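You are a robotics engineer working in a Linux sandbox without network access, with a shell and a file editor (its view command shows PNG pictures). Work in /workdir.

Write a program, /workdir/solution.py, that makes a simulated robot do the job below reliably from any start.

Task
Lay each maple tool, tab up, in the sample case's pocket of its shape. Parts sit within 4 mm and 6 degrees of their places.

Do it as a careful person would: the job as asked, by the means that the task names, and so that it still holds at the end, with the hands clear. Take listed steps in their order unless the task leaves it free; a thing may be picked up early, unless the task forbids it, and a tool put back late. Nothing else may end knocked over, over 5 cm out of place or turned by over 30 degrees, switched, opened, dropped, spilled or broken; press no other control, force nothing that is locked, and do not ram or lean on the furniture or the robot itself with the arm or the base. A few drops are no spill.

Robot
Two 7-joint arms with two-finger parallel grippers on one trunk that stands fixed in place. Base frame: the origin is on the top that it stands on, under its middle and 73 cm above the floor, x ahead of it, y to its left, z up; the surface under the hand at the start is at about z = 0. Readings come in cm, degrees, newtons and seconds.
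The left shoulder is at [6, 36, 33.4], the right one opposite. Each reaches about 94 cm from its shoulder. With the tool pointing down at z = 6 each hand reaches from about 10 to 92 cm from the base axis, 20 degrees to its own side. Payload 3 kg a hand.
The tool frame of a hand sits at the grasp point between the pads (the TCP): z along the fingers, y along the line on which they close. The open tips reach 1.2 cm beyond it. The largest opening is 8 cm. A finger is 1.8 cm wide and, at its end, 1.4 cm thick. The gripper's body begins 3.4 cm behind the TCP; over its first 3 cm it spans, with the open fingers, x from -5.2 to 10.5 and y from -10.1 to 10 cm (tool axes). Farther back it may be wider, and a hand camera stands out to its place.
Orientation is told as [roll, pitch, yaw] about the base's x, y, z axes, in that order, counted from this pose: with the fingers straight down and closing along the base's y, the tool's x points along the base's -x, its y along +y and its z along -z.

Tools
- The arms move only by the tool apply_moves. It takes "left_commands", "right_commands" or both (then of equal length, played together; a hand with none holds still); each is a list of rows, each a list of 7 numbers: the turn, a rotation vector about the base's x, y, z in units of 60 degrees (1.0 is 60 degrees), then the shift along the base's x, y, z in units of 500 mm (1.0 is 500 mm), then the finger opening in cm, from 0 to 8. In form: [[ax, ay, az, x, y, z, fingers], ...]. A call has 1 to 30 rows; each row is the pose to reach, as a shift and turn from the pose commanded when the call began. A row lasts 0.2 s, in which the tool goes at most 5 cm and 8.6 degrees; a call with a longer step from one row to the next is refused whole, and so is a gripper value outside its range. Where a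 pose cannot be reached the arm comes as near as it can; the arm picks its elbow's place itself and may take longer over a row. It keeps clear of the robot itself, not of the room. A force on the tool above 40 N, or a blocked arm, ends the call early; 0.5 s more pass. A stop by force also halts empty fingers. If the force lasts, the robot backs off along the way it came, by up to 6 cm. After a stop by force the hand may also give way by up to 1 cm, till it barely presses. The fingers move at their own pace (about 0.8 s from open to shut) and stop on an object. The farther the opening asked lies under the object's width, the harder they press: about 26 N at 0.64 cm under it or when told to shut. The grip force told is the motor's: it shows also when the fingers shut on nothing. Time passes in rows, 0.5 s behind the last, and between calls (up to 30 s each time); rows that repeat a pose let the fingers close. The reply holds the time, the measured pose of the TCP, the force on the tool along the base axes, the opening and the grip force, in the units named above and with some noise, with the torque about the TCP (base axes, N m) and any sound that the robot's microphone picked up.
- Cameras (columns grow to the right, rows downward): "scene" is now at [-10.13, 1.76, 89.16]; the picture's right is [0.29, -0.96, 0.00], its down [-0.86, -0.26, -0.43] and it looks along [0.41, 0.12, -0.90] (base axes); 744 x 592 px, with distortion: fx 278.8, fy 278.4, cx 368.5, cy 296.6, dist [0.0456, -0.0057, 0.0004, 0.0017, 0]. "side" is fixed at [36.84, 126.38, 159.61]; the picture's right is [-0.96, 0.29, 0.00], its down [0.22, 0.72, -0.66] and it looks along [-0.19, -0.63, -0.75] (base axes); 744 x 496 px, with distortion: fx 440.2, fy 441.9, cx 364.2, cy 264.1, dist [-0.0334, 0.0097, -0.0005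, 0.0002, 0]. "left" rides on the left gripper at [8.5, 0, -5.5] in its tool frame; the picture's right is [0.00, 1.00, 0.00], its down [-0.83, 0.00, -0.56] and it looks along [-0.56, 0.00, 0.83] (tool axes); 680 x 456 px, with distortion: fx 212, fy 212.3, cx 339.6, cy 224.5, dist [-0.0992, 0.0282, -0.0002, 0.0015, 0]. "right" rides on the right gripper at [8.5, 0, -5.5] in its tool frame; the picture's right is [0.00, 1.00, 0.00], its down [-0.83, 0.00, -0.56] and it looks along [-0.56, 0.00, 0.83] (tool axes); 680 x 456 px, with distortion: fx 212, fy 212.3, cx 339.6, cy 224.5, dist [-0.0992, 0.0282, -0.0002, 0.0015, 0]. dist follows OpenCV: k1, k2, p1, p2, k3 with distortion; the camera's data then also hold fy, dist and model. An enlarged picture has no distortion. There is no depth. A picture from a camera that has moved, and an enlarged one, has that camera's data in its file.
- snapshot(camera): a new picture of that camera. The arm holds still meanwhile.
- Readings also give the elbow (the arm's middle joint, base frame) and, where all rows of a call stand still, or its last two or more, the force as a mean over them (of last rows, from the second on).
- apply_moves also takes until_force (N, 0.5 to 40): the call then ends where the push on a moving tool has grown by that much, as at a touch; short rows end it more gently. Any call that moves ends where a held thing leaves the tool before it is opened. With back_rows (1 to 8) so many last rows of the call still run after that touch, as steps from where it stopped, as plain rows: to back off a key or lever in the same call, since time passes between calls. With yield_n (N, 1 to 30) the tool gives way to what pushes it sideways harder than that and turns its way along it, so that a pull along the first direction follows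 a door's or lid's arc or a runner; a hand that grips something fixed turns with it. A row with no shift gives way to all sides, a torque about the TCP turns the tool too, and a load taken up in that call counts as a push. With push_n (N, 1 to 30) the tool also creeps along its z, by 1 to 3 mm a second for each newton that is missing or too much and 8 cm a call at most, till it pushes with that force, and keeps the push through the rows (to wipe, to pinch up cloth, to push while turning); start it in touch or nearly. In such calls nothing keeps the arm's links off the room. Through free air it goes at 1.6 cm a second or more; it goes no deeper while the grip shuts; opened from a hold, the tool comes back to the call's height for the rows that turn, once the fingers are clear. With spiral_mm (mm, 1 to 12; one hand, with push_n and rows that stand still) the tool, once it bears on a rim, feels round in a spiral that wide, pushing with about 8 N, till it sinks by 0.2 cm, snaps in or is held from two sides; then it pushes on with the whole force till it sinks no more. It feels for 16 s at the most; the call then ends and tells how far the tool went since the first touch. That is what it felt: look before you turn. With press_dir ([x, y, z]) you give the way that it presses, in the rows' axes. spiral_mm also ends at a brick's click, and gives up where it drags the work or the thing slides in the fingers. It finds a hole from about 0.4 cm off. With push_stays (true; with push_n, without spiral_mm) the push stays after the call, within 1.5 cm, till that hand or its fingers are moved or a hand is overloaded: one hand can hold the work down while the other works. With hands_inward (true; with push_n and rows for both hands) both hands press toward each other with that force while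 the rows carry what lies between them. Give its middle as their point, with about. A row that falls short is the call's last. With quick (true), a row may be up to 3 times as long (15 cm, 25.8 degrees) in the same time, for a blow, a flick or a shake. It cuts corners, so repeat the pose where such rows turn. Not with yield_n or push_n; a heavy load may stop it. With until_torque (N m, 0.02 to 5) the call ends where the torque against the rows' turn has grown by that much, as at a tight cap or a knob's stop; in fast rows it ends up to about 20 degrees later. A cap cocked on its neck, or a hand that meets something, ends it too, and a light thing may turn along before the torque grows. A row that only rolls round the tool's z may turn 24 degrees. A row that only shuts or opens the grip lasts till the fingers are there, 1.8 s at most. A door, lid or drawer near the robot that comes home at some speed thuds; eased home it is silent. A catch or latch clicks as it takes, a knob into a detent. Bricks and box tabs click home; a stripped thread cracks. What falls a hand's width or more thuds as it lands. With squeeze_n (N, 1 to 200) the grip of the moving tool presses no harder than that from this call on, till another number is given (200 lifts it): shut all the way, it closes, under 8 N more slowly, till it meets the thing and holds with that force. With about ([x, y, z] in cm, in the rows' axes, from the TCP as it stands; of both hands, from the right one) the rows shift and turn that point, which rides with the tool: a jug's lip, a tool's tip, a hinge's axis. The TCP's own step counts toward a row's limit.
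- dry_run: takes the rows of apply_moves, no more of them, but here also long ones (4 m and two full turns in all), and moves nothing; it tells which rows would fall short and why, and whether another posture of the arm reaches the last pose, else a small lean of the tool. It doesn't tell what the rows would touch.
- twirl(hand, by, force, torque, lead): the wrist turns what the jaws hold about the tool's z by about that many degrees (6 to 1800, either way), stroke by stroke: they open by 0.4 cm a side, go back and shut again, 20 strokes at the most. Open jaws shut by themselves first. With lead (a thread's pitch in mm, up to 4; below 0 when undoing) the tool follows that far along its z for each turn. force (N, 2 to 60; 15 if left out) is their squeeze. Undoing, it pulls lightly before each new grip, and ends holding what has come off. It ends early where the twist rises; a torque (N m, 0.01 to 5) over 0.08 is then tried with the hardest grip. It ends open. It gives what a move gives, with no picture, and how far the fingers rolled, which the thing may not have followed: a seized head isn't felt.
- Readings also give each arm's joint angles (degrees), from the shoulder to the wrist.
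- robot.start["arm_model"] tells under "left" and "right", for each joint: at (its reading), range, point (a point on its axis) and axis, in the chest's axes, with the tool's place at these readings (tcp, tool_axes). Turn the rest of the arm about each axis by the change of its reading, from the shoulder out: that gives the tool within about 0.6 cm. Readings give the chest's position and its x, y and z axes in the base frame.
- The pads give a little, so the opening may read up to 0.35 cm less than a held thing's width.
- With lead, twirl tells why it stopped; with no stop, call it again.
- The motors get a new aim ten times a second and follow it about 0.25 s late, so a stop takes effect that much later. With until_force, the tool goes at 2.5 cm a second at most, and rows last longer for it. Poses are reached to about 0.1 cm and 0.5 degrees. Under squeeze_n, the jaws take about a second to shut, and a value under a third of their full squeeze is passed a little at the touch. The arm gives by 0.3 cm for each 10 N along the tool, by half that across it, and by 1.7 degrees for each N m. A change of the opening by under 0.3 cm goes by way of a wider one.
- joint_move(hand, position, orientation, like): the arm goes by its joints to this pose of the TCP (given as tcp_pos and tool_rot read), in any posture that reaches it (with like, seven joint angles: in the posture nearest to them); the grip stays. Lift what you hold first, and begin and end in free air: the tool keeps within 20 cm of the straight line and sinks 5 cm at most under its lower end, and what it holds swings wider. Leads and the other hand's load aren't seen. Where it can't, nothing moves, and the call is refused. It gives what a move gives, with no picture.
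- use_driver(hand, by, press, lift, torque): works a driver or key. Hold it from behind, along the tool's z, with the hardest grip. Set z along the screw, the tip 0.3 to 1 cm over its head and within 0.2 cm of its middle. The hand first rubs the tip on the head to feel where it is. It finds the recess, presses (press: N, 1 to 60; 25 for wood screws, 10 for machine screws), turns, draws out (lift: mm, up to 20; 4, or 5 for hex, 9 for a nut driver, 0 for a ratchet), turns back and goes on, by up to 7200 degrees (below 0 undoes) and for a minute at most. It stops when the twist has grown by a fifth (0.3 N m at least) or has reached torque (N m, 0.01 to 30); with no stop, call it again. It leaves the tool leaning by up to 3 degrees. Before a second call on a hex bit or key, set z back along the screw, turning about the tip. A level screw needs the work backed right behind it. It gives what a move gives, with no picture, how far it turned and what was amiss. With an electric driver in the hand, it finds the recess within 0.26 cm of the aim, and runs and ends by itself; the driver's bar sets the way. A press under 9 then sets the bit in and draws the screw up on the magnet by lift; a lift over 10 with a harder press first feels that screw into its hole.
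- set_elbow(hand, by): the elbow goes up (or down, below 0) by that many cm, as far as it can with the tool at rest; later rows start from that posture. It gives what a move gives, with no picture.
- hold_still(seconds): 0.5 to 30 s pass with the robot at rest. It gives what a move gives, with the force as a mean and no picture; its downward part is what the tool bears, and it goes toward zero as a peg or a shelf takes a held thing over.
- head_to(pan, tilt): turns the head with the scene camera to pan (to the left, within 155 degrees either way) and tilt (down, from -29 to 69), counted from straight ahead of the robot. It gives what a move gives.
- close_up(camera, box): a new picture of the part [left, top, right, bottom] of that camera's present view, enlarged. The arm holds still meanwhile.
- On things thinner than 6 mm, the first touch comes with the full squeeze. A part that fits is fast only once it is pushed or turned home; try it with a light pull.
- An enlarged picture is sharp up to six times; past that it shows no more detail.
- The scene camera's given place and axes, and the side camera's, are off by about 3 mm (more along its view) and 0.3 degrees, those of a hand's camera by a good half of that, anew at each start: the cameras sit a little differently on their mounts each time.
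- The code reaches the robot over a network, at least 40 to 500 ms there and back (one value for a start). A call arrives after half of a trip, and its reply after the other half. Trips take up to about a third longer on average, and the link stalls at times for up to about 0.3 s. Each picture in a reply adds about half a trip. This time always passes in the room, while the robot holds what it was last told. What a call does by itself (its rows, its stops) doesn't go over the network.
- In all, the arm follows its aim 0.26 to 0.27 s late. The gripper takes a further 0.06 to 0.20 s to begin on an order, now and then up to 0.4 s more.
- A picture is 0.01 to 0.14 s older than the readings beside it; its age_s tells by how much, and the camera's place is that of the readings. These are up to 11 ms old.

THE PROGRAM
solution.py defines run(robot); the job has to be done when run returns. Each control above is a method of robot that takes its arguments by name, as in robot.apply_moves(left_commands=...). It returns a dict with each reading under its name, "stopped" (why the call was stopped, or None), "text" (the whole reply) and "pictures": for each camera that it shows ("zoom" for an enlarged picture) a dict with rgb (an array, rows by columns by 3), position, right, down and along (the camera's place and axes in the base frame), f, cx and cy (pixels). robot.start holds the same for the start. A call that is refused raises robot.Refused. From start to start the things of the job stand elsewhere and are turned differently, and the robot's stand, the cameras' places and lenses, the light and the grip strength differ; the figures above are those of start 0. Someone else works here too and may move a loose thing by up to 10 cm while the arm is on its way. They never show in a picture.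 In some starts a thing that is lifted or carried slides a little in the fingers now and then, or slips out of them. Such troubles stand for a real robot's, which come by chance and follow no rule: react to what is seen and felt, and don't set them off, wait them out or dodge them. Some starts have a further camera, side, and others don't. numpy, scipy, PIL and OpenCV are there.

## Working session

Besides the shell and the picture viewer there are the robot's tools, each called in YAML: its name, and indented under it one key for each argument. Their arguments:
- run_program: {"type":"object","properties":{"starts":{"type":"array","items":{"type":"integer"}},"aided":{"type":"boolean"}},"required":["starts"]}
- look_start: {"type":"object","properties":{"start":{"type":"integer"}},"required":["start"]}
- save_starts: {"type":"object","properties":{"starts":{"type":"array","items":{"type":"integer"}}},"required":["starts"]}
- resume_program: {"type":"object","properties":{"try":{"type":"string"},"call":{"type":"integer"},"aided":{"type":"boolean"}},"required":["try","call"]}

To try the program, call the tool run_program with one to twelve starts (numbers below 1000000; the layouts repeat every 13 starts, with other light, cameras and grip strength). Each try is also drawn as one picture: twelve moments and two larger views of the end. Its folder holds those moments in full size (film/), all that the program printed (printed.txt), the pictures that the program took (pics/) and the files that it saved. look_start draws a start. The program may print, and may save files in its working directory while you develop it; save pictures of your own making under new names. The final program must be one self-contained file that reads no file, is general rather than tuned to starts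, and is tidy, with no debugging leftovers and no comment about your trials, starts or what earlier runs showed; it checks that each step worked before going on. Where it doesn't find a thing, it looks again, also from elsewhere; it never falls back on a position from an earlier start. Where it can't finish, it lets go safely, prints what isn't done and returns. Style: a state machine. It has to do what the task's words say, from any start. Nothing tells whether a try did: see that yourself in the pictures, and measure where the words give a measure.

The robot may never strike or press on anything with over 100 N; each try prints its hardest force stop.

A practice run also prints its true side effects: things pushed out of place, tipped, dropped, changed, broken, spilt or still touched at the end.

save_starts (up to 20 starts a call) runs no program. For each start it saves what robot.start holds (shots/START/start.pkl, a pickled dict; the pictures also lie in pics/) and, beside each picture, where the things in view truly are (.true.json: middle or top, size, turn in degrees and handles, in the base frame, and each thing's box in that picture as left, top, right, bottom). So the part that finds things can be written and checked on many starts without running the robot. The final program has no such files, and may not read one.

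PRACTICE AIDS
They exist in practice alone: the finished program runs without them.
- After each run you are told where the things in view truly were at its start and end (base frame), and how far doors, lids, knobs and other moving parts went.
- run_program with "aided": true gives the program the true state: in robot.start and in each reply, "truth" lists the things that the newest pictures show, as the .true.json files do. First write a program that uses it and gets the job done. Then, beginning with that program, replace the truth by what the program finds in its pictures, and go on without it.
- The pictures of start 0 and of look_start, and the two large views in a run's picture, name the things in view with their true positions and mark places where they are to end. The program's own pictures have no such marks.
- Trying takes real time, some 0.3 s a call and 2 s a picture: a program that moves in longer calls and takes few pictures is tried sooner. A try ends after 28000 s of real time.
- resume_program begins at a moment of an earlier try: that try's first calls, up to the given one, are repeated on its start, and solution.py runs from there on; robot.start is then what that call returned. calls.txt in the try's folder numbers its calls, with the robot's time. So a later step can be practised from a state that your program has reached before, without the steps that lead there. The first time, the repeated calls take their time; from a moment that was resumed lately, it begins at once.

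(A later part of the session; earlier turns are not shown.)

```bash
cd /workdir; ls -la . src dev runs; cat src/00_head.py; cat src/20_arm.py
```

```text
.:
total 40
drwxr-xr-x  9 agent agent 4096 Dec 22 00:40 .
drwxr-xr-x 22 root  root  4096 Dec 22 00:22 ..
drwxr-xr-x  3 agent agent 4096 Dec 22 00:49 dev
drwxr-xr-x  2 agent agent 4096 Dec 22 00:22 pics
drwxr-xr-x  8 agent agent 4096 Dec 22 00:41 runs
drwxr-xr-x 15 agent agent 4096 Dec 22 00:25 shots
-rw-r--r--  1 agent agent 3634 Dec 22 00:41 solution.py
drwxr-xr-x  2 agent agent 4096 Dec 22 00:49 src
drwxr-xr-x  3 agent agent 4096 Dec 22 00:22 start0
drwxr-xr-x  2 agent agent 4096 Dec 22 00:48 v

dev:
total 176
drwxr-xr-x 3 agent agent   4096 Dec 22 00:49 .
drwxr-xr-x 9 agent agent   4096 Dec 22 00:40 ..
drwxr-xr-x 2 agent agent   4096 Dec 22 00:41 __pycache__
-rw-r--r-- 1 agent agent    253 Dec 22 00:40 build.py
-rw-r--r-- 1 agent agent 121031 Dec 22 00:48 calib.pkl
-rw-r--r-- 1 agent agent   4693 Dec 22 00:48 calib.py
-rw-r--r-- 1 agent agent   3142 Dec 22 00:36 cam.py
-rw-r--r-- 1 agent agent   1998 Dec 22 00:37 kin0.py
-rw-r--r-- 1 agent agent  15083 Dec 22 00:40 lib.py
-rw-r--r-- 1 agent agent   1141 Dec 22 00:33 mot.py
-rw-r--r-- 1 agent agent    922 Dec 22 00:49 outl.py

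runs:
total 32
drwxr-xr-x 8 agent agent 4096 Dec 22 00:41 .
drwxr-xr-x 9 agent agent 4096 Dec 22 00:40 ..
drwxr-xr-x 3 agent agent 4096 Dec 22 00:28 002_start9
drwxr-xr-x 4 agent agent 4096 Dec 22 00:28 003_start9
drwxr-xr-x 4 agent agent 4096 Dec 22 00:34 004_start7
drwxr-xr-x 4 agent agent 4096 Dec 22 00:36 005_start7
drwxr-xr-x 4 agent agent 4096 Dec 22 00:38 006_start4
drwxr-xr-x 4 agent agent 4096 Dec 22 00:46 007_start4

src:
total 36
drwxr-xr-x 2 agent agent  4096 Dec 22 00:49 .
drwxr-xr-x 9 agent agent  4096 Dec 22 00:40 ..
-rw-r--r-- 1 agent agent  3169 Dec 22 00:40 00_head.py
-rw-r--r-- 1 agent agent 11914 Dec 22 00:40 20_arm.py
-rw-r--r-- 1 agent agent  9159 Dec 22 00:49 30_vision.py
"""Lay each maple tool, tab up, in the sample case's pocket of its shape.

Units are cm, degrees and newtons; poses are 4 x 4 matrices in the robot's base frame.
"""
import itertools
from dataclasses import dataclass, field

import cv2
import numpy as np
from scipy.ndimage import map_coordinates
from scipy.spatial import ConvexHull
from scipy.spatial.transform import Rotation

HANDS = ("left", "right")
UP = np.array([0.0, 0.0, 1.0])


# ---------------------------------------------------------------- geometry

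def shift(x=0.0, y=0.0, z=0.0):
    pose = np.eye(4)
    pose[:3, 3] = x, y, z
    return pose


def turn(x=0.0, y=0.0, z=0.0):
    """The pose turned by this rotation vector."""
    pose = np.eye(4)
    pose[:3, :3] = Rotation.from_rotvec([x, y, z], degrees=True).as_matrix()
    return pose


def inverse(pose):
    return np.linalg.inv(pose)


def place(pose, points):
    return np.asarray(points, float) @ pose[:3, :3].T + pose[:3, 3]


def unit(vectors):
    return vectors / np.maximum(np.linalg.norm(vectors, axis=-1, keepdims=True), 1e-9)


def difference(start, end):
    """Shift and rotation vector, along the base's axes, that lead from one pose to another."""
    spin = Rotation.from_matrix(end[:3, :3] @ start[:3, :3].T).as_rotvec(degrees=True)
    return end[:3, 3] - start[:3, 3], spin


def apart(a, b):
    """Distance and angle between two poses."""
    return tuple(float(np.linalg.norm(part)) for part in difference(a, b))


def nudged(pose, step, spin=(0, 0, 0)):
    """The pose shifted, and turned about its own origin, along the base's axes."""
    result = turn(*spin) @ pose
    result[:3, 3] = pose[:3, 3] + step
    return result


def between(start, end, count):
    """Evenly spaced poses after `start`, up to `end`."""
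    step, spin = difference(start, end)
    return [nudged(start, step * t, spin * t) for t in np.arange(1, count + 1) / count]


def heading(pose):
    return float(np.degrees(np.arctan2(pose[1, 0], pose[0, 0])))


def slant(pose):
    """Angle between the pose's z axis and the vertical."""
    return float(np.degrees(np.arccos(np.clip(pose[2, 2], -1, 1))))


FINGERS_DOWN = turn(y=180)


class Box:
    """An obstacle: the space between two corners given in the frame `pose`."""

    def __init__(self, pose, low, high):
        low, high = np.array(low, float), np.array(high, float)
        self.pose = pose @ shift(*(low + high) / 2)
        self.half = (high - low) / 2
        self.extent = np.abs(self.pose[:3, :3]) @ self.half

    def local(self, points):
        return (points - self.pose[:3, 3]) @ self.pose[:3, :3]

    def distance(self, points):
        beyond = np.abs(self.local(points)) - self.half
        return np.linalg.norm(np.maximum(beyond, 0), axis=-1) + np.minimum(beyond.max(-1), 0)

    def hides(self, eye, points):
        """Which of the points the box hides from the eye."""
        origin = self.local(eye)
        rays = self.local(points) - origin + 1e-9
        a, b = (-self.half - origin) / rays, (self.half - origin) / rays
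        enter, leave = np.minimum(a, b).max(-1), np.maximum(a, b).min(-1)
        return (enter < leave) & (enter < 1) & (leave > 0)


# ---------------------------------------------------------------- the arms

JOINT_LOW = np.array([-164.0, -99, -164, 6, -164, -33, -209])
JOINT_HIGH = np.array([164.0, 99, 164, 174, 164, 179, 119])
JOINT_SIGN = np.array([1.0, 1, 1, -1, 1, -1, 1])
JOINT_ZERO = np.array([0.0, 0, 0, 0, 0, 180, 45])
LINKS = [turn(x=twist) @ shift(length, 0, rise) for length, rise, twist in
         [(0, 33.3, 0), (0, 0, -90), (0, 31.6, 90), (8.25, 0, 90), (-8.25, 38.4, -90), (0, 0, 90), (8.8, 0, 90)]]
FLANGE_TO_TCP = shift(z=20.7) @ turn(z=135)
CAMERA_MOUNT = shift(8.5, 0, -5.5) @ turn(y=-34.2) @ turn(z=90)

# Spheres that cover the robot: x, y, z and radius in the frame of each link, of the hand and of the base.
LINK_SPHERES = [
    [(0, 0, 3, 7.3), (0, 0, 10, 6.3), (-7, 0, 5, 8), (-4, 5, 1, 4.6), (-4, -5, 1, 4.6), (-11, 3, 2, 4.8),
     (-11, -3, 2, 4.8)],
    [(0, -7.5, 0, 6), (0, -3, 0, 6), (0, -3, -6, 6), (0, 0, -12, 6), (0, 0, -17, 6)],
    [(0, 0, 3, 6), (0, 0, 7.5, 6), (0, -6, 3, 6), (0, -12, 0, 6), (0, -17, 0, 6)],
    [(0, 0, -10, 6), (2, 1, -5, 5.5), (8, 6, 0, 5.5), (8, 2, 0, 5.5)],
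    [(-8, 9.5, 0, 6), (-6, 5, 1, 5.8), (0, 0, 2, 5.5), (0, 0, 6, 5.5)],
    [(0, 0, -23, 6), (0, 4, -18, 5), (0, 7.5, -14, 3.6), (0, 8.5, -10, 3.5), (0, 9, -6, 3.7), (0, 7.5, 0, 5.5),
     (0, 5, 0, 5.5)],
    [(0, 0, 0, 5), (5, 0, 0, 5), (8.5, -1, 0, 5), (8.5, 3.5, 0, 5.2)],
    [(0, 0, 7, 4.9)]]
HAND_SPHERES = (
    [(0, y, z, 2.15) for y in np.linspace(-8.1, 8.1, 9) for z in (-5.4, -8.8)]
    + [(0, y, -7.1, 2.1) for y in (-8.1, 8.1)]
    + [(0, y, -7.0, r) for y, r in ((-5, 2.7), (-2, 3.2), (2, 3.2), (5, 2.7))]
    + [(0, y, -12.3, 2.5) for y in (-8, -5, 5, 8)]
    + [(-3.9, y, z, 1.6) for y in (-0.7, 0.7) for z in (-5.4, -7.0)])
CAMERA_SPHERES = [(4, 0, -8.5, 1.2), (6.2, 0, -7.6, 1.2), (9.1, 0, -6.4, 2.3)]
FINGER_SPHERES = [(-0.3, 0.7, 0.55, 0.72), (0.3, 0.7, 0.55, 0.72), (0, 0.9, -0.3, 0.9), (0, 1.4, -1.4, 1.0),
                  (0, 1.7, -2.6, 1.15)]
MAST_SPHERES = np.array(
    [(0, 0, 3, 5.2), (4.5, 0, 8.5, 3.6), (-6, 0, 10, 4), (-15, 0, 90, 9)]
    + [(-1 - 0.2 * rise, 0, 10 + rise, 3.0) for rise in range(0, 74, 4)])


def hand_spheres(opening, camera=True):
    """Spheres that cover the hand, in its tool frame; the fingers' come last."""
    fingers = [(x, side * (opening / 2 + y), z, r) for x, y, z, r in FINGER_SPHERES for side in (-1, 1)]
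    return np.array(HAND_SPHERES + (CAMERA_SPHERES if camera else []) + fingers)


class Arm:
    """Kinematics of one arm; joint angles come as rows of seven. The left arm mirrors the right one."""

    def __init__(self, hand):
        self.hand = hand
        self.mirror = -1.0 if hand == "left" else 1.0
        self.base = np.diag([1, self.mirror, 1, 1]) @ shift(6, -36, 0.1)
        self.sphere_link = np.array([link for link, group in enumerate(LINK_SPHERES) for _ in group])
        self.link_spheres = np.array([sphere for group in LINK_SPHERES for sphere in group], float)

    def frames(self, joints):
        """Frames of the base, the seven links and the tool, for each row of joint angles."""
        angles = np.radians(np.atleast_2d(joints) * JOINT_SIGN + JOINT_ZERO)
        spins = np.tile(np.eye(4), angles.shape + (1, 1))
        spins[..., 0, 0] = spins[..., 1, 1] = np.cos(angles)
        spins[..., 1, 0] = np.sin(angles)
        spins[..., 0, 1] = -np.sin(angles)
        frames = np.empty((len(angles), 9, 4, 4))
        frames[:, 0] = self.base
        for i, link in enumerate(LINKS):
            frames[:, i + 1] = frames[:, i] @ link @ spins[:, i]
        frames[:, 8] = frames[:, 7] @ FLANGE_TO_TCP
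        frames[:, 8, :3, 1] *= self.mirror
        return frames

    def tcp(self, joints):
        return self.frames(joints)[0, 8]

    def spheres(self, joints, carried):
        """Centres and radii of the links' spheres, followed by the spheres carried in the tool frame."""
        frames = self.frames(joints)
        own = frames[:, self.sphere_link]
        links = (own[..., :3, :3] @ self.link_spheres[:, :3, None])[..., 0] + own[..., :3, 3]
        tool = frames[:, 8]
        hand = carried[:, :3] @ tool[:, :3, :3].transpose(0, 2, 1) + tool[:, None, :3, 3]
        return np.concatenate([links, hand], 1), np.r_[self.link_spheres[:, 3], carried[:, 3]]

    def solve(self, joints, goals, rounds, spare=0.0):
        """Least-motion inverse kinematics, as the robot does it. Gives the joints and which goals were met."""
        joints = np.array(joints, float)
        low, high = JOINT_LOW + spare, JOINT_HIGH - spare
        free = np.ones_like(joints)
        for _ in range(rounds):
            frames = self.frames(joints)
            tool = frames[:, 8]
            spin = Rotation.from_matrix(goals[..., :3, :3] @ tool[:, :3, :3].transpose(0, 2, 1))
            error = np.concatenate([(goals[..., :3, 3] - tool[:, :3, 3]) / 30, spin.as_rotvec()], 1)
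            met = np.linalg.norm(error, axis=1) < 1e-3
            if met.all():
                break
            axes = frames[:, 1:8, :3, 2] * (JOINT_SIGN * self.mirror)[:, None]
            levers = np.cross(axes, tool[:, None, :3, 3] - frames[:, 1:8, :3, 3]) / 30
            columns = np.concatenate([levers, axes], 2) * free[..., None]
            normal = columns.transpose(0, 2, 1) @ columns + 1e-3 * np.eye(6)
            step = np.degrees(columns @ np.linalg.solve(normal, error[..., None]))[..., 0]
            wanted = joints + step * np.minimum(1, 20 / (np.abs(step).max(1, keepdims=True) + 1e-9))
            joints = np.clip(wanted, low, high)
            free = (wanted == joints).astype(float)
        return joints, met

    def postures(self, goal):
        """Different sets of joint angles that put the tool at the goal."""
        local = inverse(self.base) @ goal
        bearing = np.degrees(np.arctan2(local[1, 3], local[0, 3]))
        roll = (bearing - heading(local) + 180 + 225) % 360 - 225
        seeds = [[bearing - swing, bend, swing, 130, 0, 60, np.clip(roll + wrap, -200, 110)]
                 for swing in (0, -35, 35, -75, 75) for bend in (-20, 30)
                 for wrap in (0, -360, 360) if -270 < roll + wrap < 180]
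        joints, met = self.solve(np.clip(seeds, JOINT_LOW + 5, JOINT_HIGH - 5), goal, 30, spare=4.0)
        return joints[met]

    def follow(self, joints, poses):
        """Joint angles along a tool path for each first posture, and which of these paths can be followed."""
        trail, good = [np.atleast_2d(joints)], True
        for pose in poses:
            reached, met = self.solve(trail[-1], pose, 6)
            inside = np.minimum(reached - JOINT_LOW, JOINT_HIGH - reached).min(1) > 1.5
            good = good & met & inside & (np.abs(reached - trail[-1]).max(1) < 15)
            trail.append(reached)
        return np.stack(trail, 1), good


def gaps(centres, radii, others):
    """Distances between the surfaces of two sets of spheres."""
    squares = (centres ** 2).sum(-1)[..., None] - 2 * centres @ others[:, :3].T + (others[:, :3] ** 2).sum(-1)
    return np.sqrt(np.maximum(squares, 0)) - radii[..., None] - others[:, 3]


class Space:
    """The free space of one arm among boxes and the rest of the robot."""

    LINK_MARGIN = 1.0
    BODY_MARGIN = 1.0
    HORIZON = 5.0

    def __init__(self, arm, boxes, body):
        self.arm, self.boxes, self.body = arm, boxes, body

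    def room_clearance(self, centres, radii):
        """For each row of spheres, the least distance to the table and the boxes."""
        nearest = np.minimum(centres[..., 2] - radii, self.HORIZON)
        low, high = (centres - radii[:, None]).min(1), (centres + radii[:, None]).max(1)
        for box in self.boxes:
            middle, reach = box.pose[:3, 3], box.extent + self.HORIZON
            rows = ((low < middle + reach) & (high > middle - reach)).all(1)
            if rows.any():
                near = rows[:, None] & (centres[..., 2] - radii < middle[2] + reach[2])
                nearest[near] = np.minimum(nearest[near], box.distance(centres[near]) - radii[near.nonzero()[1]])
        return nearest.min(1)

    def hand_clearance(self, poses, carried):
        """Clearance of the hand alone at these poses."""
        poses = np.asarray(poses)
        centres = carried[:, :3] @ poses[:, :3, :3].transpose(0, 2, 1) + poses[:, None, :3, 3]
        body = gaps(centres, carried[:, 3], self.body).min((1, 2)) - self.BODY_MARGIN
        return np.minimum(self.room_clearance(centres, carried[:, 3]), body)

    def clearance(self, joints, carried):
        """Clearance of the whole arm for each row of joint angles."""
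        centres, radii = self.arm.spheres(joints, carried)
        link = np.r_[self.arm.sphere_link, np.full(len(carried), 8)]
        moving, outer, inner = link >= 2, link >= 6, (link == 1) | (link == 2)
        room = self.room_clearance(centres[:, moving], (radii + self.LINK_MARGIN * (link < 7))[moving])
        body = gaps(centres[:, link >= 4], radii[link >= 4], self.body).min((1, 2))
        a, b = centres[:, outer], centres[:, inner]
        squares = (a ** 2).sum(-1)[:, :, None] - 2 * a @ b.transpose(0, 2, 1) + (b ** 2).sum(-1)[:, None]
        own = (np.sqrt(np.maximum(squares, 0)) - radii[outer][:, None] - radii[inner]).min((1, 2))
        return np.minimum(room, np.minimum(body, own) - self.BODY_MARGIN)

    def route(self, start, goal, carried, rng, margin=2.5, effort=400):
        """Postures joined by free straight lines in joint space, or None."""
        ends = np.array([start, goal])
        end_margins = np.minimum(self.clearance(ends, carried) - 0.3, margin)

        def free_share(a, b):
            line = np.linspace(a, b, int(np.abs(b - a).max() / 2.5) + 2)
            away = np.abs(line[:, None] - ends).max(-1)
            needed = np.minimum((end_margins + 0.06 * np.maximum(away - 4, 0)).min(1), margin)
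            blocked = self.clearance(line, carried) < needed
            return (blocked.argmax() - 1) / (len(line) - 1) if blocked.any() else 1.0

        def grow(tree, aim):
            nodes, parents = tree
            index = int(np.linalg.norm((np.array(nodes) - aim) * ROUTE_WEIGHTS, axis=1).argmin())
            share = free_share(nodes[index], aim)
            if share > 0:
                nodes.append(nodes[index] + (aim - nodes[index]) * (1 if share == 1 else 0.8 * share))
                parents.append(index)
            return share

        def branch(tree):
            index, nodes = len(tree[0]) - 1, []
            while index is not None:
                nodes.append(tree[0][index])
                index = tree[1][index]
            return nodes

        if free_share(*ends) == 1:
            return list(ends)
        trees = [([end], [None]) for end in ends]
        for attempt in range(effort):
            this, other = trees[attempt % 2], trees[1 - attempt % 2]
            middle = ends[0] + (ends[1] - ends[0]) * rng.random() if attempt % 4 < 2 else ends[attempt % 2]
            aim = middle + rng.normal(size=7) * min(12 + attempt / 4, 45)
            if grow(this, np.clip(aim, JOINT_LOW + 4, JOINT_HIGH - 4)) > 0 and grow(other, this[0][-1]) == 1:
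                return shortened(branch(trees[0])[::-1] + branch(trees[1])[1:], free_share, rng)
        return None


ROUTE_WEIGHTS = np.array([1.0, 1.2, 0.8, 1.0, 0.5, 0.6, 0.3])


def shortened(path, free_share, rng):
    """The path with its detours cut and needless corners left out."""
    for _ in range(24):
        if len(path) > 2:
            i, j = sorted(rng.choice(len(path) - 1, 2, replace=False))
            a, b = (path[k] + (path[k + 1] - path[k]) * rng.random() for k in (i, j))
            if free_share(a, b) == 1:
                path = path[:i + 1] + [a, b] + path[j + 1:]
    kept, i = [path[0]], 0
    while i < len(path) - 1:
        i = next(j for j in range(len(path) - 1, i, -1) if j == i + 1 or free_share(path[i], path[j]) == 1)
        kept.append(path[i])
    return kept
```

```bash
cd /workdir; cat src/30_vision.py; cat dev/cam.py dev/mot.py dev/build.py dev/outl.py dev/calib.py
```

```text
# ---------------------------------------------------------------- vision

class Camera:
    """A picture's geometry. `pose` has the axes right, down and along."""

    def __init__(self, picture, pose=None):
        if pose is None:
            pose = shift(*picture["position"])
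            axes = np.transpose([picture["right"], picture["down"], picture["along"]])
            pose[:3, :3] = Rotation.from_matrix(axes).as_matrix()
        self.pose = pose
        self.size = np.array(picture["rgb"].shape[1::-1])
        self.focal = np.array([picture["f"], picture.get("fy", picture["f"])], float)
        self.centre = np.array([picture["cx"], picture["cy"]], float)
        self.distortion = np.array(picture.get("dist", np.zeros(5)), float)

    @property
    def eye(self):
        return self.pose[:3, 3]

    def project(self, points):
        local = (points - self.eye) @ self.pose[:3, :3]
        x, y = np.moveaxis(local[..., :2] / np.maximum(local[..., 2:], 0.01), -1, 0)
        k1, k2, p1, p2, k3 = self.distortion
        square = np.minimum(x * x + y * y, 5.0)
        gain = 1 + square * (k1 + square * (k2 + square * k3))
        bent = [x * gain + 2 * p1 * x * y + p2 * (square + 2 * x * x),
                y * gain + p1 * (square + 2 * y * y) + 2 * p2 * x * y]
        return np.clip(np.stack(bent, -1) * self.focal + self.centre, -3e4, 3e4)

    def on_level(self, pixels, height):
        """Where the rays through these pixels meet a level plane."""
        flat = ((np.asarray(pixels, float) - self.centre) / self.focal).reshape(-1, 1, 2)
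        flat = cv2.undistortPoints(flat, np.eye(3), self.distortion)[:, 0]
        rays = np.c_[flat, np.ones(len(flat))] @ self.pose[:3, :3].T
        return self.eye + rays * (height - self.eye[2]) / np.minimum(rays[:, 2:], -1e-3)

    def frames(self, points, border=3):
        pixels = self.project(points)
        return ((pixels >= border) & (pixels < self.size - border)).all(-1)

    def scale(self, point):
        """Pixels to the cm at this point."""
        return self.focal[0] / np.linalg.norm(point - self.eye)


def hidden(eye, points, boxes, spheres):
    """Which points the boxes and spheres hide from the eye."""
    lengths = np.linalg.norm(points - eye, axis=1)
    offsets = spheres[:, :3] - eye
    along = np.clip(((points - eye) / lengths[:, None]) @ offsets.T, 0, lengths[:, None])
    misses = (offsets ** 2).sum(1) - 2 * along * (((points - eye) / lengths[:, None]) @ offsets.T) + along ** 2
    result = (misses < spheres[:, 3] ** 2).any(1)
    for box in boxes:
        result |= box.hides(eye, points)
    return result


class View(Camera):
    """A picture, with what stood in the way when it was taken."""

    def __init__(self, picture, boxes=(), spheres=np.zeros((0, 4)), correction=np.eye(4)):
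        super().__init__(picture)
        self.reported, self.pose = self.pose, self.pose @ correction
        self.boxes, self.spheres = boxes, spheres
        self.rgb = cv2.GaussianBlur(np.asarray(picture["rgb"], np.float32), (0, 0), 0.7)
        self.light = np.log(self.rgb.mean(2) + 10)
        red, blue = self.rgb[..., 0], self.rgb[..., 2] * self.grey_ratio()
        self.wood = np.clip(((red - blue) / (red + blue + 25) - 0.03) / 0.08, 0, 1)

    def grey_ratio(self):
        """Red over blue of the grey table and foam, which gives the colour cast."""
        pixels = np.mgrid[4:self.size[0]:12, 4:self.size[1]:12].reshape(2, -1).T
        colours = self.rgb[pixels[:, 1], pixels[:, 0]] + 1
        ratios = colours[:, 0] / colours[:, 2]
        ground = self.on_level(pixels, 0)
        grey = (colours.min(1) > 30) & (colours.max(1) < 235) & (ratios < 1.3)
        table = grey & (np.abs(ground[:, :2] - [32, 0]) < [42, 65]).all(1)
        chosen = table if table.sum() > 50 else grey
        return float(np.median(ratios[chosen])) if chosen.any() else 1.0

    def sees(self, points):
        return self.frames(points) & ~hidden(self.eye, points, self.boxes, self.spheres)

    def sample(self, image, points):
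        pixels = self.project(points)
        return map_coordinates(image, [pixels[..., 1], pixels[..., 0]], order=1, mode="nearest")


def find_edges(image, pixels, normals, reach):
    """Along each normal, the offset of the strongest nearby fall in the image, and its height."""
    count = int(np.clip(2 * reach, 5, 24))
    spacing = max(reach / count, 0.5)
    steps = np.arange(-count - 3, count + 4) * spacing
    lines = pixels[:, None] + normals[:, None] * steps[:, None]
    profile = map_coordinates(image, [lines[..., 1], lines[..., 0]], order=1, mode="nearest")
    fall = (profile[:, :-4] + profile[:, 1:-3] - profile[:, 3:-1] - profile[:, 4:]) / 2
    steps = steps[2:-2]
    best = (fall * (1 - 0.4 * (steps / steps[-1]) ** 2))[:, 1:-1].argmax(1) + 1
    before, at, after = (fall[np.arange(len(best)), best + k] for k in (-1, 0, 1))
    return steps[best] + spacing * np.clip((before - after) / (2 * (before - 2 * at + after) - 1e-6), -1, 1), at


def robust_step(jacobian, offsets, spread, prior, drift):
    """Least-squares step that discounts outliers; `prior` is each unknown's spread, `drift` its value so far."""
    step = np.zeros(len(prior))
    for _ in range(5):
        weights = 1 / (spread ** 2 + (offsets - jacobian @ step) ** 2)
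        normal = jacobian.T @ (jacobian * weights[:, None]) + np.diag(prior ** -2.0)
        step = np.linalg.solve(normal, jacobian.T @ (weights * offsets) - drift / prior ** 2)
    return step


def twist(values):
    return shift(*values[:3]) @ turn(*values[3:])


def draw_shape(shape, to_pixels, size):
    """The shape's silhouette; `to_pixels` takes points of its frame to the pixels of a mask of this size."""
    mask = np.zeros(size[::-1], np.uint8)
    corners = np.round(to_pixels(shape.corners) * 16).astype(np.int32)
    for loops in shape.faces:
        cv2.fillPoly(mask, [corners[loop] for loop in loops], 1, cv2.LINE_8, 4)
    for wall in corners[shape.walls]:
        cv2.fillConvexPoly(mask, wall, 1, cv2.LINE_8, 4)
    return mask


def silhouette(view, shape, pose):
    """Points of the shape on its silhouette, their outward normals in the picture, and which are in sight."""
    points = place(pose, shape.edge_points)
    pixels = view.project(points)
    along = unit(view.project(points + 0.05 * shape.edge_directions @ pose[:3, :3].T) - pixels)
    normals = along[:, ::-1] * [1, -1]
    low = pixels.min(0)
    zoom = min(25 / view.scale(pose[:3, 3]), 500 / (np.ptp(pixels, axis=0).max() + 1))
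    size = (np.ptp(pixels, axis=0) * zoom).astype(int) + 16
    mask = draw_shape(shape, lambda p: np.clip((view.project(place(pose, p)) - low) * zoom + 8, -999, 999), size)

    def covered(offset):
        column, row = np.round((pixels - low) * zoom + 8 + normals * offset).astype(int).T
        return mask[row, column] > 0

    ahead, behind = covered(1.8) | covered(5), covered(-1.8) | covered(-5)
    rim = ahead != behind
    normals = np.where(ahead[:, None], -normals, normals)
    return shape.edge_points[rim], normals[rim], view.sees(points[rim] + 0.15 * UP)


@dataclass
class Match:
    """A shape fitted to pictures: `seen` is the share of its silhouette in sight, `agreement` the share of that
    which lies on an edge of wood."""
    shape: object
    pose: np.ndarray
    agreement: float
    seen: float
    length: float

    @property
    def score(self):
        return self.length * (2 * self.agreement - 1)

    def good(self, seen=0.45):
        return self.agreement > 0.75 and self.seen > seen


LYING = np.array([3, 3, 1e-3, 1e-3, 1e-3, 20])
FREE = np.array([3, 3, 1.0, 8, 8, 20])


def fit_shape(views, shape, pose, spread=LYING, axes=np.eye(4), reaches=(0.7, 0.4, 0.25, 0.15)):
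    """Move the pose until the shape's silhouette lies on the edges of wood in the views.

    `spread` tells how far the pose may be off along and about the given axes, set at the shape's tab."""
    pivot = axes.copy()
    pivot[:3, 3] = place(pose, shape.tab)
    start, values = inverse(pivot) @ pose, np.zeros(6)
    for reach in reaches:
        jacobians, offsets, count, hits, total = [], [], 0, 0, 0
        for view in views:
            points, normals, seen = silhouette(view, shape, pose)
            points, normals, total = points[seen], normals[seen], total + len(seen)
            scale = view.scale(pivot[:3, 3])
            pixels = view.project(place(pose, points))
            offset, strength = find_edges(view.wood, pixels, normals, reach * scale)
            found = strength > 0.3
            count += len(found)
            hits += np.sum(found & (np.abs(offset) < 0.6 + 0.08 * scale))
            moved = [view.project(place(pivot @ twist(values + 0.01 * e) @ start, points)) for e in np.eye(6)]
            jacobians.append(((moved - pixels) * normals).sum(-1).T[found] / 0.01 / scale)
            offsets.append(offset[found] / scale)
        values += robust_step(np.vstack(jacobians), np.concatenate(offsets), reach / 3, spread / 4, values)
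        pose = pivot @ twist(values) @ start
    return Match(shape, pose, hits / max(count, 1), count / max(total, 1), count * EDGE_SPACING / len(views))
import numpy as np, cv2, json, pickle, glob
class Cam:
    def __init__(s,p):
        s.rgb=p.get('rgb'); s.pos=np.array(p['position'],float)
        R=np.array([p['right'],p['down'],p['along']],float); u,_,vt=np.linalg.svd(R); s.R=u@vt
        s.fx=p['f']; s.fy=p.get('fy',p['f']); s.cx=p['cx']; s.cy=p['cy']; s.dist=np.array(p.get('dist',[0]*5),float)
    def project(s,P):
        c=(np.asarray(P,float)-s.pos)@s.R.T
        z=np.maximum(c[...,2],1e-3); x=c[...,0]/z; y=c[...,1]/z
        k1,k2,p1,p2,k3=s.dist; r2=np.minimum(x*x+y*y,4.5); g=1+r2*(k1+r2*(k2+r2*k3))
        xd=x*g+2*p1*x*y+p2*(r2+2*x*x); yd=y*g+p1*(r2+2*y*y)+2*p2*x*y
        return np.stack([s.fx*xd+s.cx,s.fy*yd+s.cy],-1)
    def rays(s,uv):
        uv=np.asarray(uv,float); K=np.array([[s.fx,0,s.cx],[0,s.fy,s.cy],[0,0,1]])
        n=cv2.undistortPointsIter(uv.reshape(-1,1,2),K,s.dist,None,None,(3,40,1e-9)).reshape(uv.shape)
        return np.concatenate([n,np.ones(n.shape[:-1]+(1,))],-1)@s.R
    def onz(s,uv,z):
        d=s.rays(uv); return s.pos+d*((z-s.pos[2])/d[...,2])[...,None]
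    def rect(s,x0,x1,y0,y1,z,res):
        xs=np.arange(x1,x0,-res); ys=np.arange(y1,y0,-res)
        X,Y=np.meshgrid(xs,ys,indexing='ij'); uv=s.project(np.stack([X,Y,np.full_like(X,z)],-1)).astype('f4')
        return cv2.remap(s.rgb,uv[...,0],uv[...,1],cv2.INTER_CUBIC)
def load(path):
    p=json.load(open(path.replace('.png','.json'))); p['rgb']=cv2.imread(path)[...,::-1].copy(); return p
def start(s): return pickle.load(open(f'/workdir/shots/{s}/start.pkl','rb'))
def truth(s):
    T={}
    for f in glob.glob(f'/workdir/shots/{s}/pics/*.true.json'):
        for t in json.load(open(f))['things']: T[t['name']]=t
    return T
def save(n,im): cv2.imwrite('/workdir/v/'+n+'.png',np.ascontiguousarray(im[...,::-1]) if im.ndim==3 else im)
def sheet(paths,name='a',cols=3,w=660):
    ims=[]
    for p in paths:
        im=cv2.imread(p)[...,::-1] if isinstance(p,str) else p
        if im.ndim==2: im=np.dstack([im]*3)
        im=cv2.resize(im,(w,int(im.shape[0]*w/im.shape[1])),interpolation=cv2.INTER_AREA if w<im.shape[1] else cv2.INTER_CUBIC)
        if isinstance(p,str): cv2.putText(im,p.split('/')[-1],(5,18),0,0.55,(255,255,0),1)
        ims.append(im)
    rows=[]
    for i in range(0,len(ims),cols):
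        r=ims[i:i+cols]; h=max(x.shape[0] for x in r); o=np.zeros((h,w*cols,3),'u1')
        for j,x in enumerate(r): o[:x.shape[0],j*w:(j+1)*w]=x
        rows.append(o)
    save(name,np.vstack(rows))
import itertools
def wire(im,c,centre,half,R=np.eye(3),k=1,col=(255,0,0)):
    S=np.array(list(itertools.product((-1,1),repeat=3)));P=np.array(centre)+(S*half)@np.array(R).T
    for i in range(8):
        for j in range(i):
            if np.abs(S[i]-S[j]).sum()==2:
                L=P[i]+np.linspace(0,1,12)[:,None]*(P[j]-P[i])
                if ((L-c.pos)@c.R[2]).min()>1: cv2.polylines(im,[((c.project(L)+.5)*k*16-8).astype('i4')],False,col,1,cv2.LINE_AA,4)
def tri(obs):
    A=np.zeros((3,3));b=np.zeros(3)
    for c,uv in obs:
        d=c.rays(np.array(uv,float));d/=np.linalg.norm(d);Mx=np.eye(3)-np.outer(d,d);A+=Mx;b+=Mx@c.pos
    return np.linalg.solve(A,b)
import numpy as np
from scipy.spatial.transform import Rotation as Rot
R0=np.diag([-1.,1,-1])
def rpy2R(r): return Rot.from_euler('xyz',r,degrees=True).as_matrix()@R0
def R2rpy(R): return Rot.from_matrix(R@R0).as_euler('xyz',degrees=True)
class M:
    def __init__(s,robot): s.r=robot; s.last=robot.start; s.g={'left':8,'right':8}
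    def pose(s,h): return np.array(s.last[h+'_tcp_pos']),rpy2R(s.last[h+'_tool_rot'])
    def go(s,h,p=None,rpy=None,R=None,g=None,step=3.0,**k):
        p0,Ra=s.pose(h); p=p0 if p is None else np.array(p,float)
        R=(Ra if rpy is None else rpy2R(rpy)) if R is None else R
        if g is not None: s.g[h]=g
        w=Rot.from_matrix(R@Ra.T).as_rotvec(degrees=True); d=p-p0
        n=int(max(np.linalg.norm(d)/step,np.linalg.norm(w)/7,0)+1)
        if n>29: n=29
        rows=[[*(w*i/n/60),*(d*i/n/50),s.g[h]] for i in list(range(1,n+1))+[n]]
        s.last=s.r.apply_moves(**{h+'_commands':[[float(x) for x in r] for r in rows]},**k)
        print(h,'->',p,'got',s.last[h+'_tcp_pos'],s.last[h+'_tool_rot'],s.last[h+'_joint angles'],s.last['stopped'],s.last[h+'_force'],s.last['t'])
        return s.last
import glob,sys
def text(): return ''.join(open(f).read() for f in sorted(glob.glob('/workdir/src/*.py')))
if __name__=='__main__':
    open('/workdir/dev/lib.py','w').write(text())
    if len(sys.argv)>1: open('/workdir/solution.py','w').write(text())
from calib import *
x,pk=pickle.load(open('calib.pkl','rb'))
names=['pocket level','angle key','try square','clamp','magnifier','dusting brush','plumb bob','ring spanner','pliers','tape measure','stubby driver','mallet','open spanner']
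res={}
for n,p in zip(names,pk):
    q=np.c_[-p[:,1],p[:,0]];c=(q.max(0)+q.min(0))/2;q=q-c
    m=np.zeros((1400,3400),'u1');cv2.fillPoly(m,[np.round((q/.005+[1700,700])).astype('i4')],1)
    d=cv2.distanceTransform(m,cv2.DIST_L2,0)*.005
    sym=n in('pocket level','magnifier','dusting brush','plumb bob','ring spanner','pliers','stubby driver','mallet','open spanner')
    if sym: d=(d+np.roll(d[::-1],1,0))/2
    k=(d>.18).astype('u1')
    if sym:k[:700]=0
    cs=max(cv2.findContours(k,cv2.RETR_EXTERNAL,cv2.CHAIN_APPROX_NONE)[0],key=len)
    P=(cv2.approxPolyDP(cs,5.5,True)[:,0]-[1700,700])*.005
    print(n,c.round(2),len(P),[tuple(float(v) for v in r) for r in (P*10).round(1)])
from cam import *
from lib import *
from scipy.ndimage import gaussian_filter1d
from scipy.optimize import least_squares
np.set_printoptions(precision=3,suppress=True,linewidth=150)
T,out=pickle.load(open('../runs/007_start4/out.pkl','rb'))
def corrected(pic,e):
    c=Cam(pic); c.pos=c.pos+e[:3]@c.R; c.R=Rotation.from_rotvec(e[3:],degrees=True).as_matrix().T@c.R; return c
def resample(P,step):
    P=np.vstack([P,P[:1]]);s=np.r_[0,np.cumsum(np.linalg.norm(np.diff(P,axis=0),axis=1))]
    t=np.linspace(0,s[-1],int(s[-1]/step),endpoint=False);return np.c_[np.interp(t,s,P[:,0]),np.interp(t,s,P[:,1])]
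def edges(sig,uv,n,reach):
    st=np.arange(-reach,reach+.1,.5);S=uv[:,None]+n[:,None]*st[:,None]
    pr=map_coordinates(sig,[S[...,1],S[...,0]],order=1,mode='nearest');g=-gaussian_filter1d(pr,2.0,axis=1,order=1,mode='nearest')
    i=g[:,1:-1].argmax(1)+1;k=np.arange(len(i));a,b,c=g[k,i-1],g[k,i],g[k,i+1]
    return st[i]+.25*np.clip((a-c)/(a-2*b+c-1e-9),-2,2),b
RES=.02
def mosaic(cams,z):
    ims=[]
    for c in cams:
        g=c.rect(32.5-13,32.5+13,-18,18,z,RES).astype('f4').mean(2)
        cc=Cam.__new__(Cam);cc.__dict__=dict(c.__dict__);cc.rgb=np.ones(c.rgb.shape[:2],'f4')
        ok=cv2.erode((cc.rect(32.5-13,32.5+13,-18,18,z,RES)>.99).astype('u1'),np.ones((15,15)))>0
        ims.append(np.where(ok,g,np.nan))
    return np.array(ims)
def pattern(g):
    top=cv2.GaussianBlur(cv2.morphologyEx(cv2.resize(cv2.medianBlur(g.astype('u1'),15),None,fx=.2,fy=.2)[10:-10,10:-10],cv2.MORPH_CLOSE,np.ones((55,55))),(0,0),10)
    top=cv2.resize(cv2.copyMakeBorder(top,10,10,10,10,cv2.BORDER_REPLICATE),g.shape[::-1])
    m=(cv2.GaussianBlur(g,(0,0),2)<.72*top).astype('u1');m[:70]=0;m[1171:]=0;m[1156:,600:]=0;m[1120:,:500]=0;m[:,:72]=0;m[:,-60:]=0;m=cv2.morphologyEx(m,cv2.MORPH_OPEN,np.ones((15,15)))
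    cs,_=cv2.findContours(m,cv2.RETR_EXTERNAL,cv2.CHAIN_APPROX_NONE);o=[]
    for c in cs:
        if cv2.contourArea(c)*RES**2>4:
            c=c[:,0].astype(float);P=np.c_[13-c[:,1]*RES,18-c[:,0]*RES];P=gaussian_filter1d(P,3,axis=0,mode='wrap');P=resample(P,.05)
            if (P[:,0]*np.roll(P[:,1],-1)-P[:,1]*np.roll(P[:,0],-1)).sum()<0:P=P[::-1]
            o.append(P)
    return o,m
def normals(P,k=3):
    t=unit(np.roll(P,-k,0)-np.roll(P,k,0));return np.c_[t[:,1],-t[:,0]]
if __name__=='__main__':
    V=[o for o in out if o['tag'].startswith('case')]
    x=np.zeros(18);x[12]=5.4
    E=lambda x,h:x[:6] if h=='left' else x[6:12]
    g=np.nan_to_num(mosaic([Cam(V[0]['pic'])],x[12])[0],nan=100)
    pk,m=pattern(g);print(len(pk));save('b',m*255)
    sigs=[-cv2.GaussianBlur(np.log(o['pic']['rgb'].astype('f4').mean(2)+10),(0,0),.7) for o in V]
    for outer in range(4):
        P=np.vstack([p[::5] for p in pk]);N=np.vstack([normals(p)[::5] for p in pk])
        def world(x,P):
            return place(shift(32.5+x[13],x[14],x[12])@turn(z=x[15]),np.c_[P*(1+x[16]/100),np.zeros(len(P))])
        for reach in (10,6,4,3):
            obs=[]
            for o,sg in zip(V,sigs):
                c=corrected(o['pic'],E(x,o['hand']));uv=c.project(world(x,P));t=c.project(world(x,P+.05*np.c_[-N[:,1],N[:,0]]))-uv
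                n=unit(np.c_[-t[:,1],t[:,0]]);n*=np.sign((n*(c.project(world(x,P+.05*N))-uv)).sum(1))[:,None]
                d,s=edges(sg,uv,n,reach);ok=(s>.03)&(uv>8).all(1)&(uv<[672,447]).all(1)
                obs.append((ok,(uv+n*d[:,None])[ok],n[ok]))
            def res(x):
                return [((corrected(o['pic'],E(x,o['hand'])).project(world(x,P[ok]+x[17]*N[ok]))-e)*n).sum(1) for o,(ok,e,n) in zip(V,obs)]
            x=least_squares(lambda x:np.concatenate(res(x)),x,loss='soft_l1',f_scale=.5,diff_step=None,x_scale=1).x
        print(x,np.array([np.median(np.abs(r)) for r in res(x)]))
        # rebuild the pattern from all views
        new=[]
        for p in pk:
            W=world(x,p);n2=normals(p,4);D=[]
            for o,sg in zip(V,sigs):
                c=corrected(o['pic'],E(x,o['hand']));uv=c.project(W);t=c.project(world(x,p+.05*n2))-uv;sc=np.linalg.norm(t,axis=1)/.05
                d,s=edges(sg,uv,unit(t),4);D.append(np.where((s>.03)&(uv>8).all(1)&(uv<[672,447]).all(1),d/sc,np.nan))
            d=gaussian_filter1d(np.nan_to_num(np.nanmedian(D,0)),1.5,mode='wrap')
            new.append(resample(gaussian_filter1d(W[:,:2]-[32.5,0]+n2*d[:,None],1,axis=0,mode='wrap'),.05))
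        pk=new;x[13:]=0
    pickle.dump((x,pk),open('calib.pkl','wb'))
    g=np.nanmedian(mosaic([corrected(o['pic'],E(x,o['hand'])) for o in V if o['el']==90],x[12]),0)
    im=np.dstack([np.clip(g*1.8,0,255).astype('u1')]*3)
    for p in pk: cv2.polylines(im,[(np.c_[18-p[:,1],13-p[:,0]]/RES).round().astype('i4')],True,(255,0,0),1)
    save('a',im)
```

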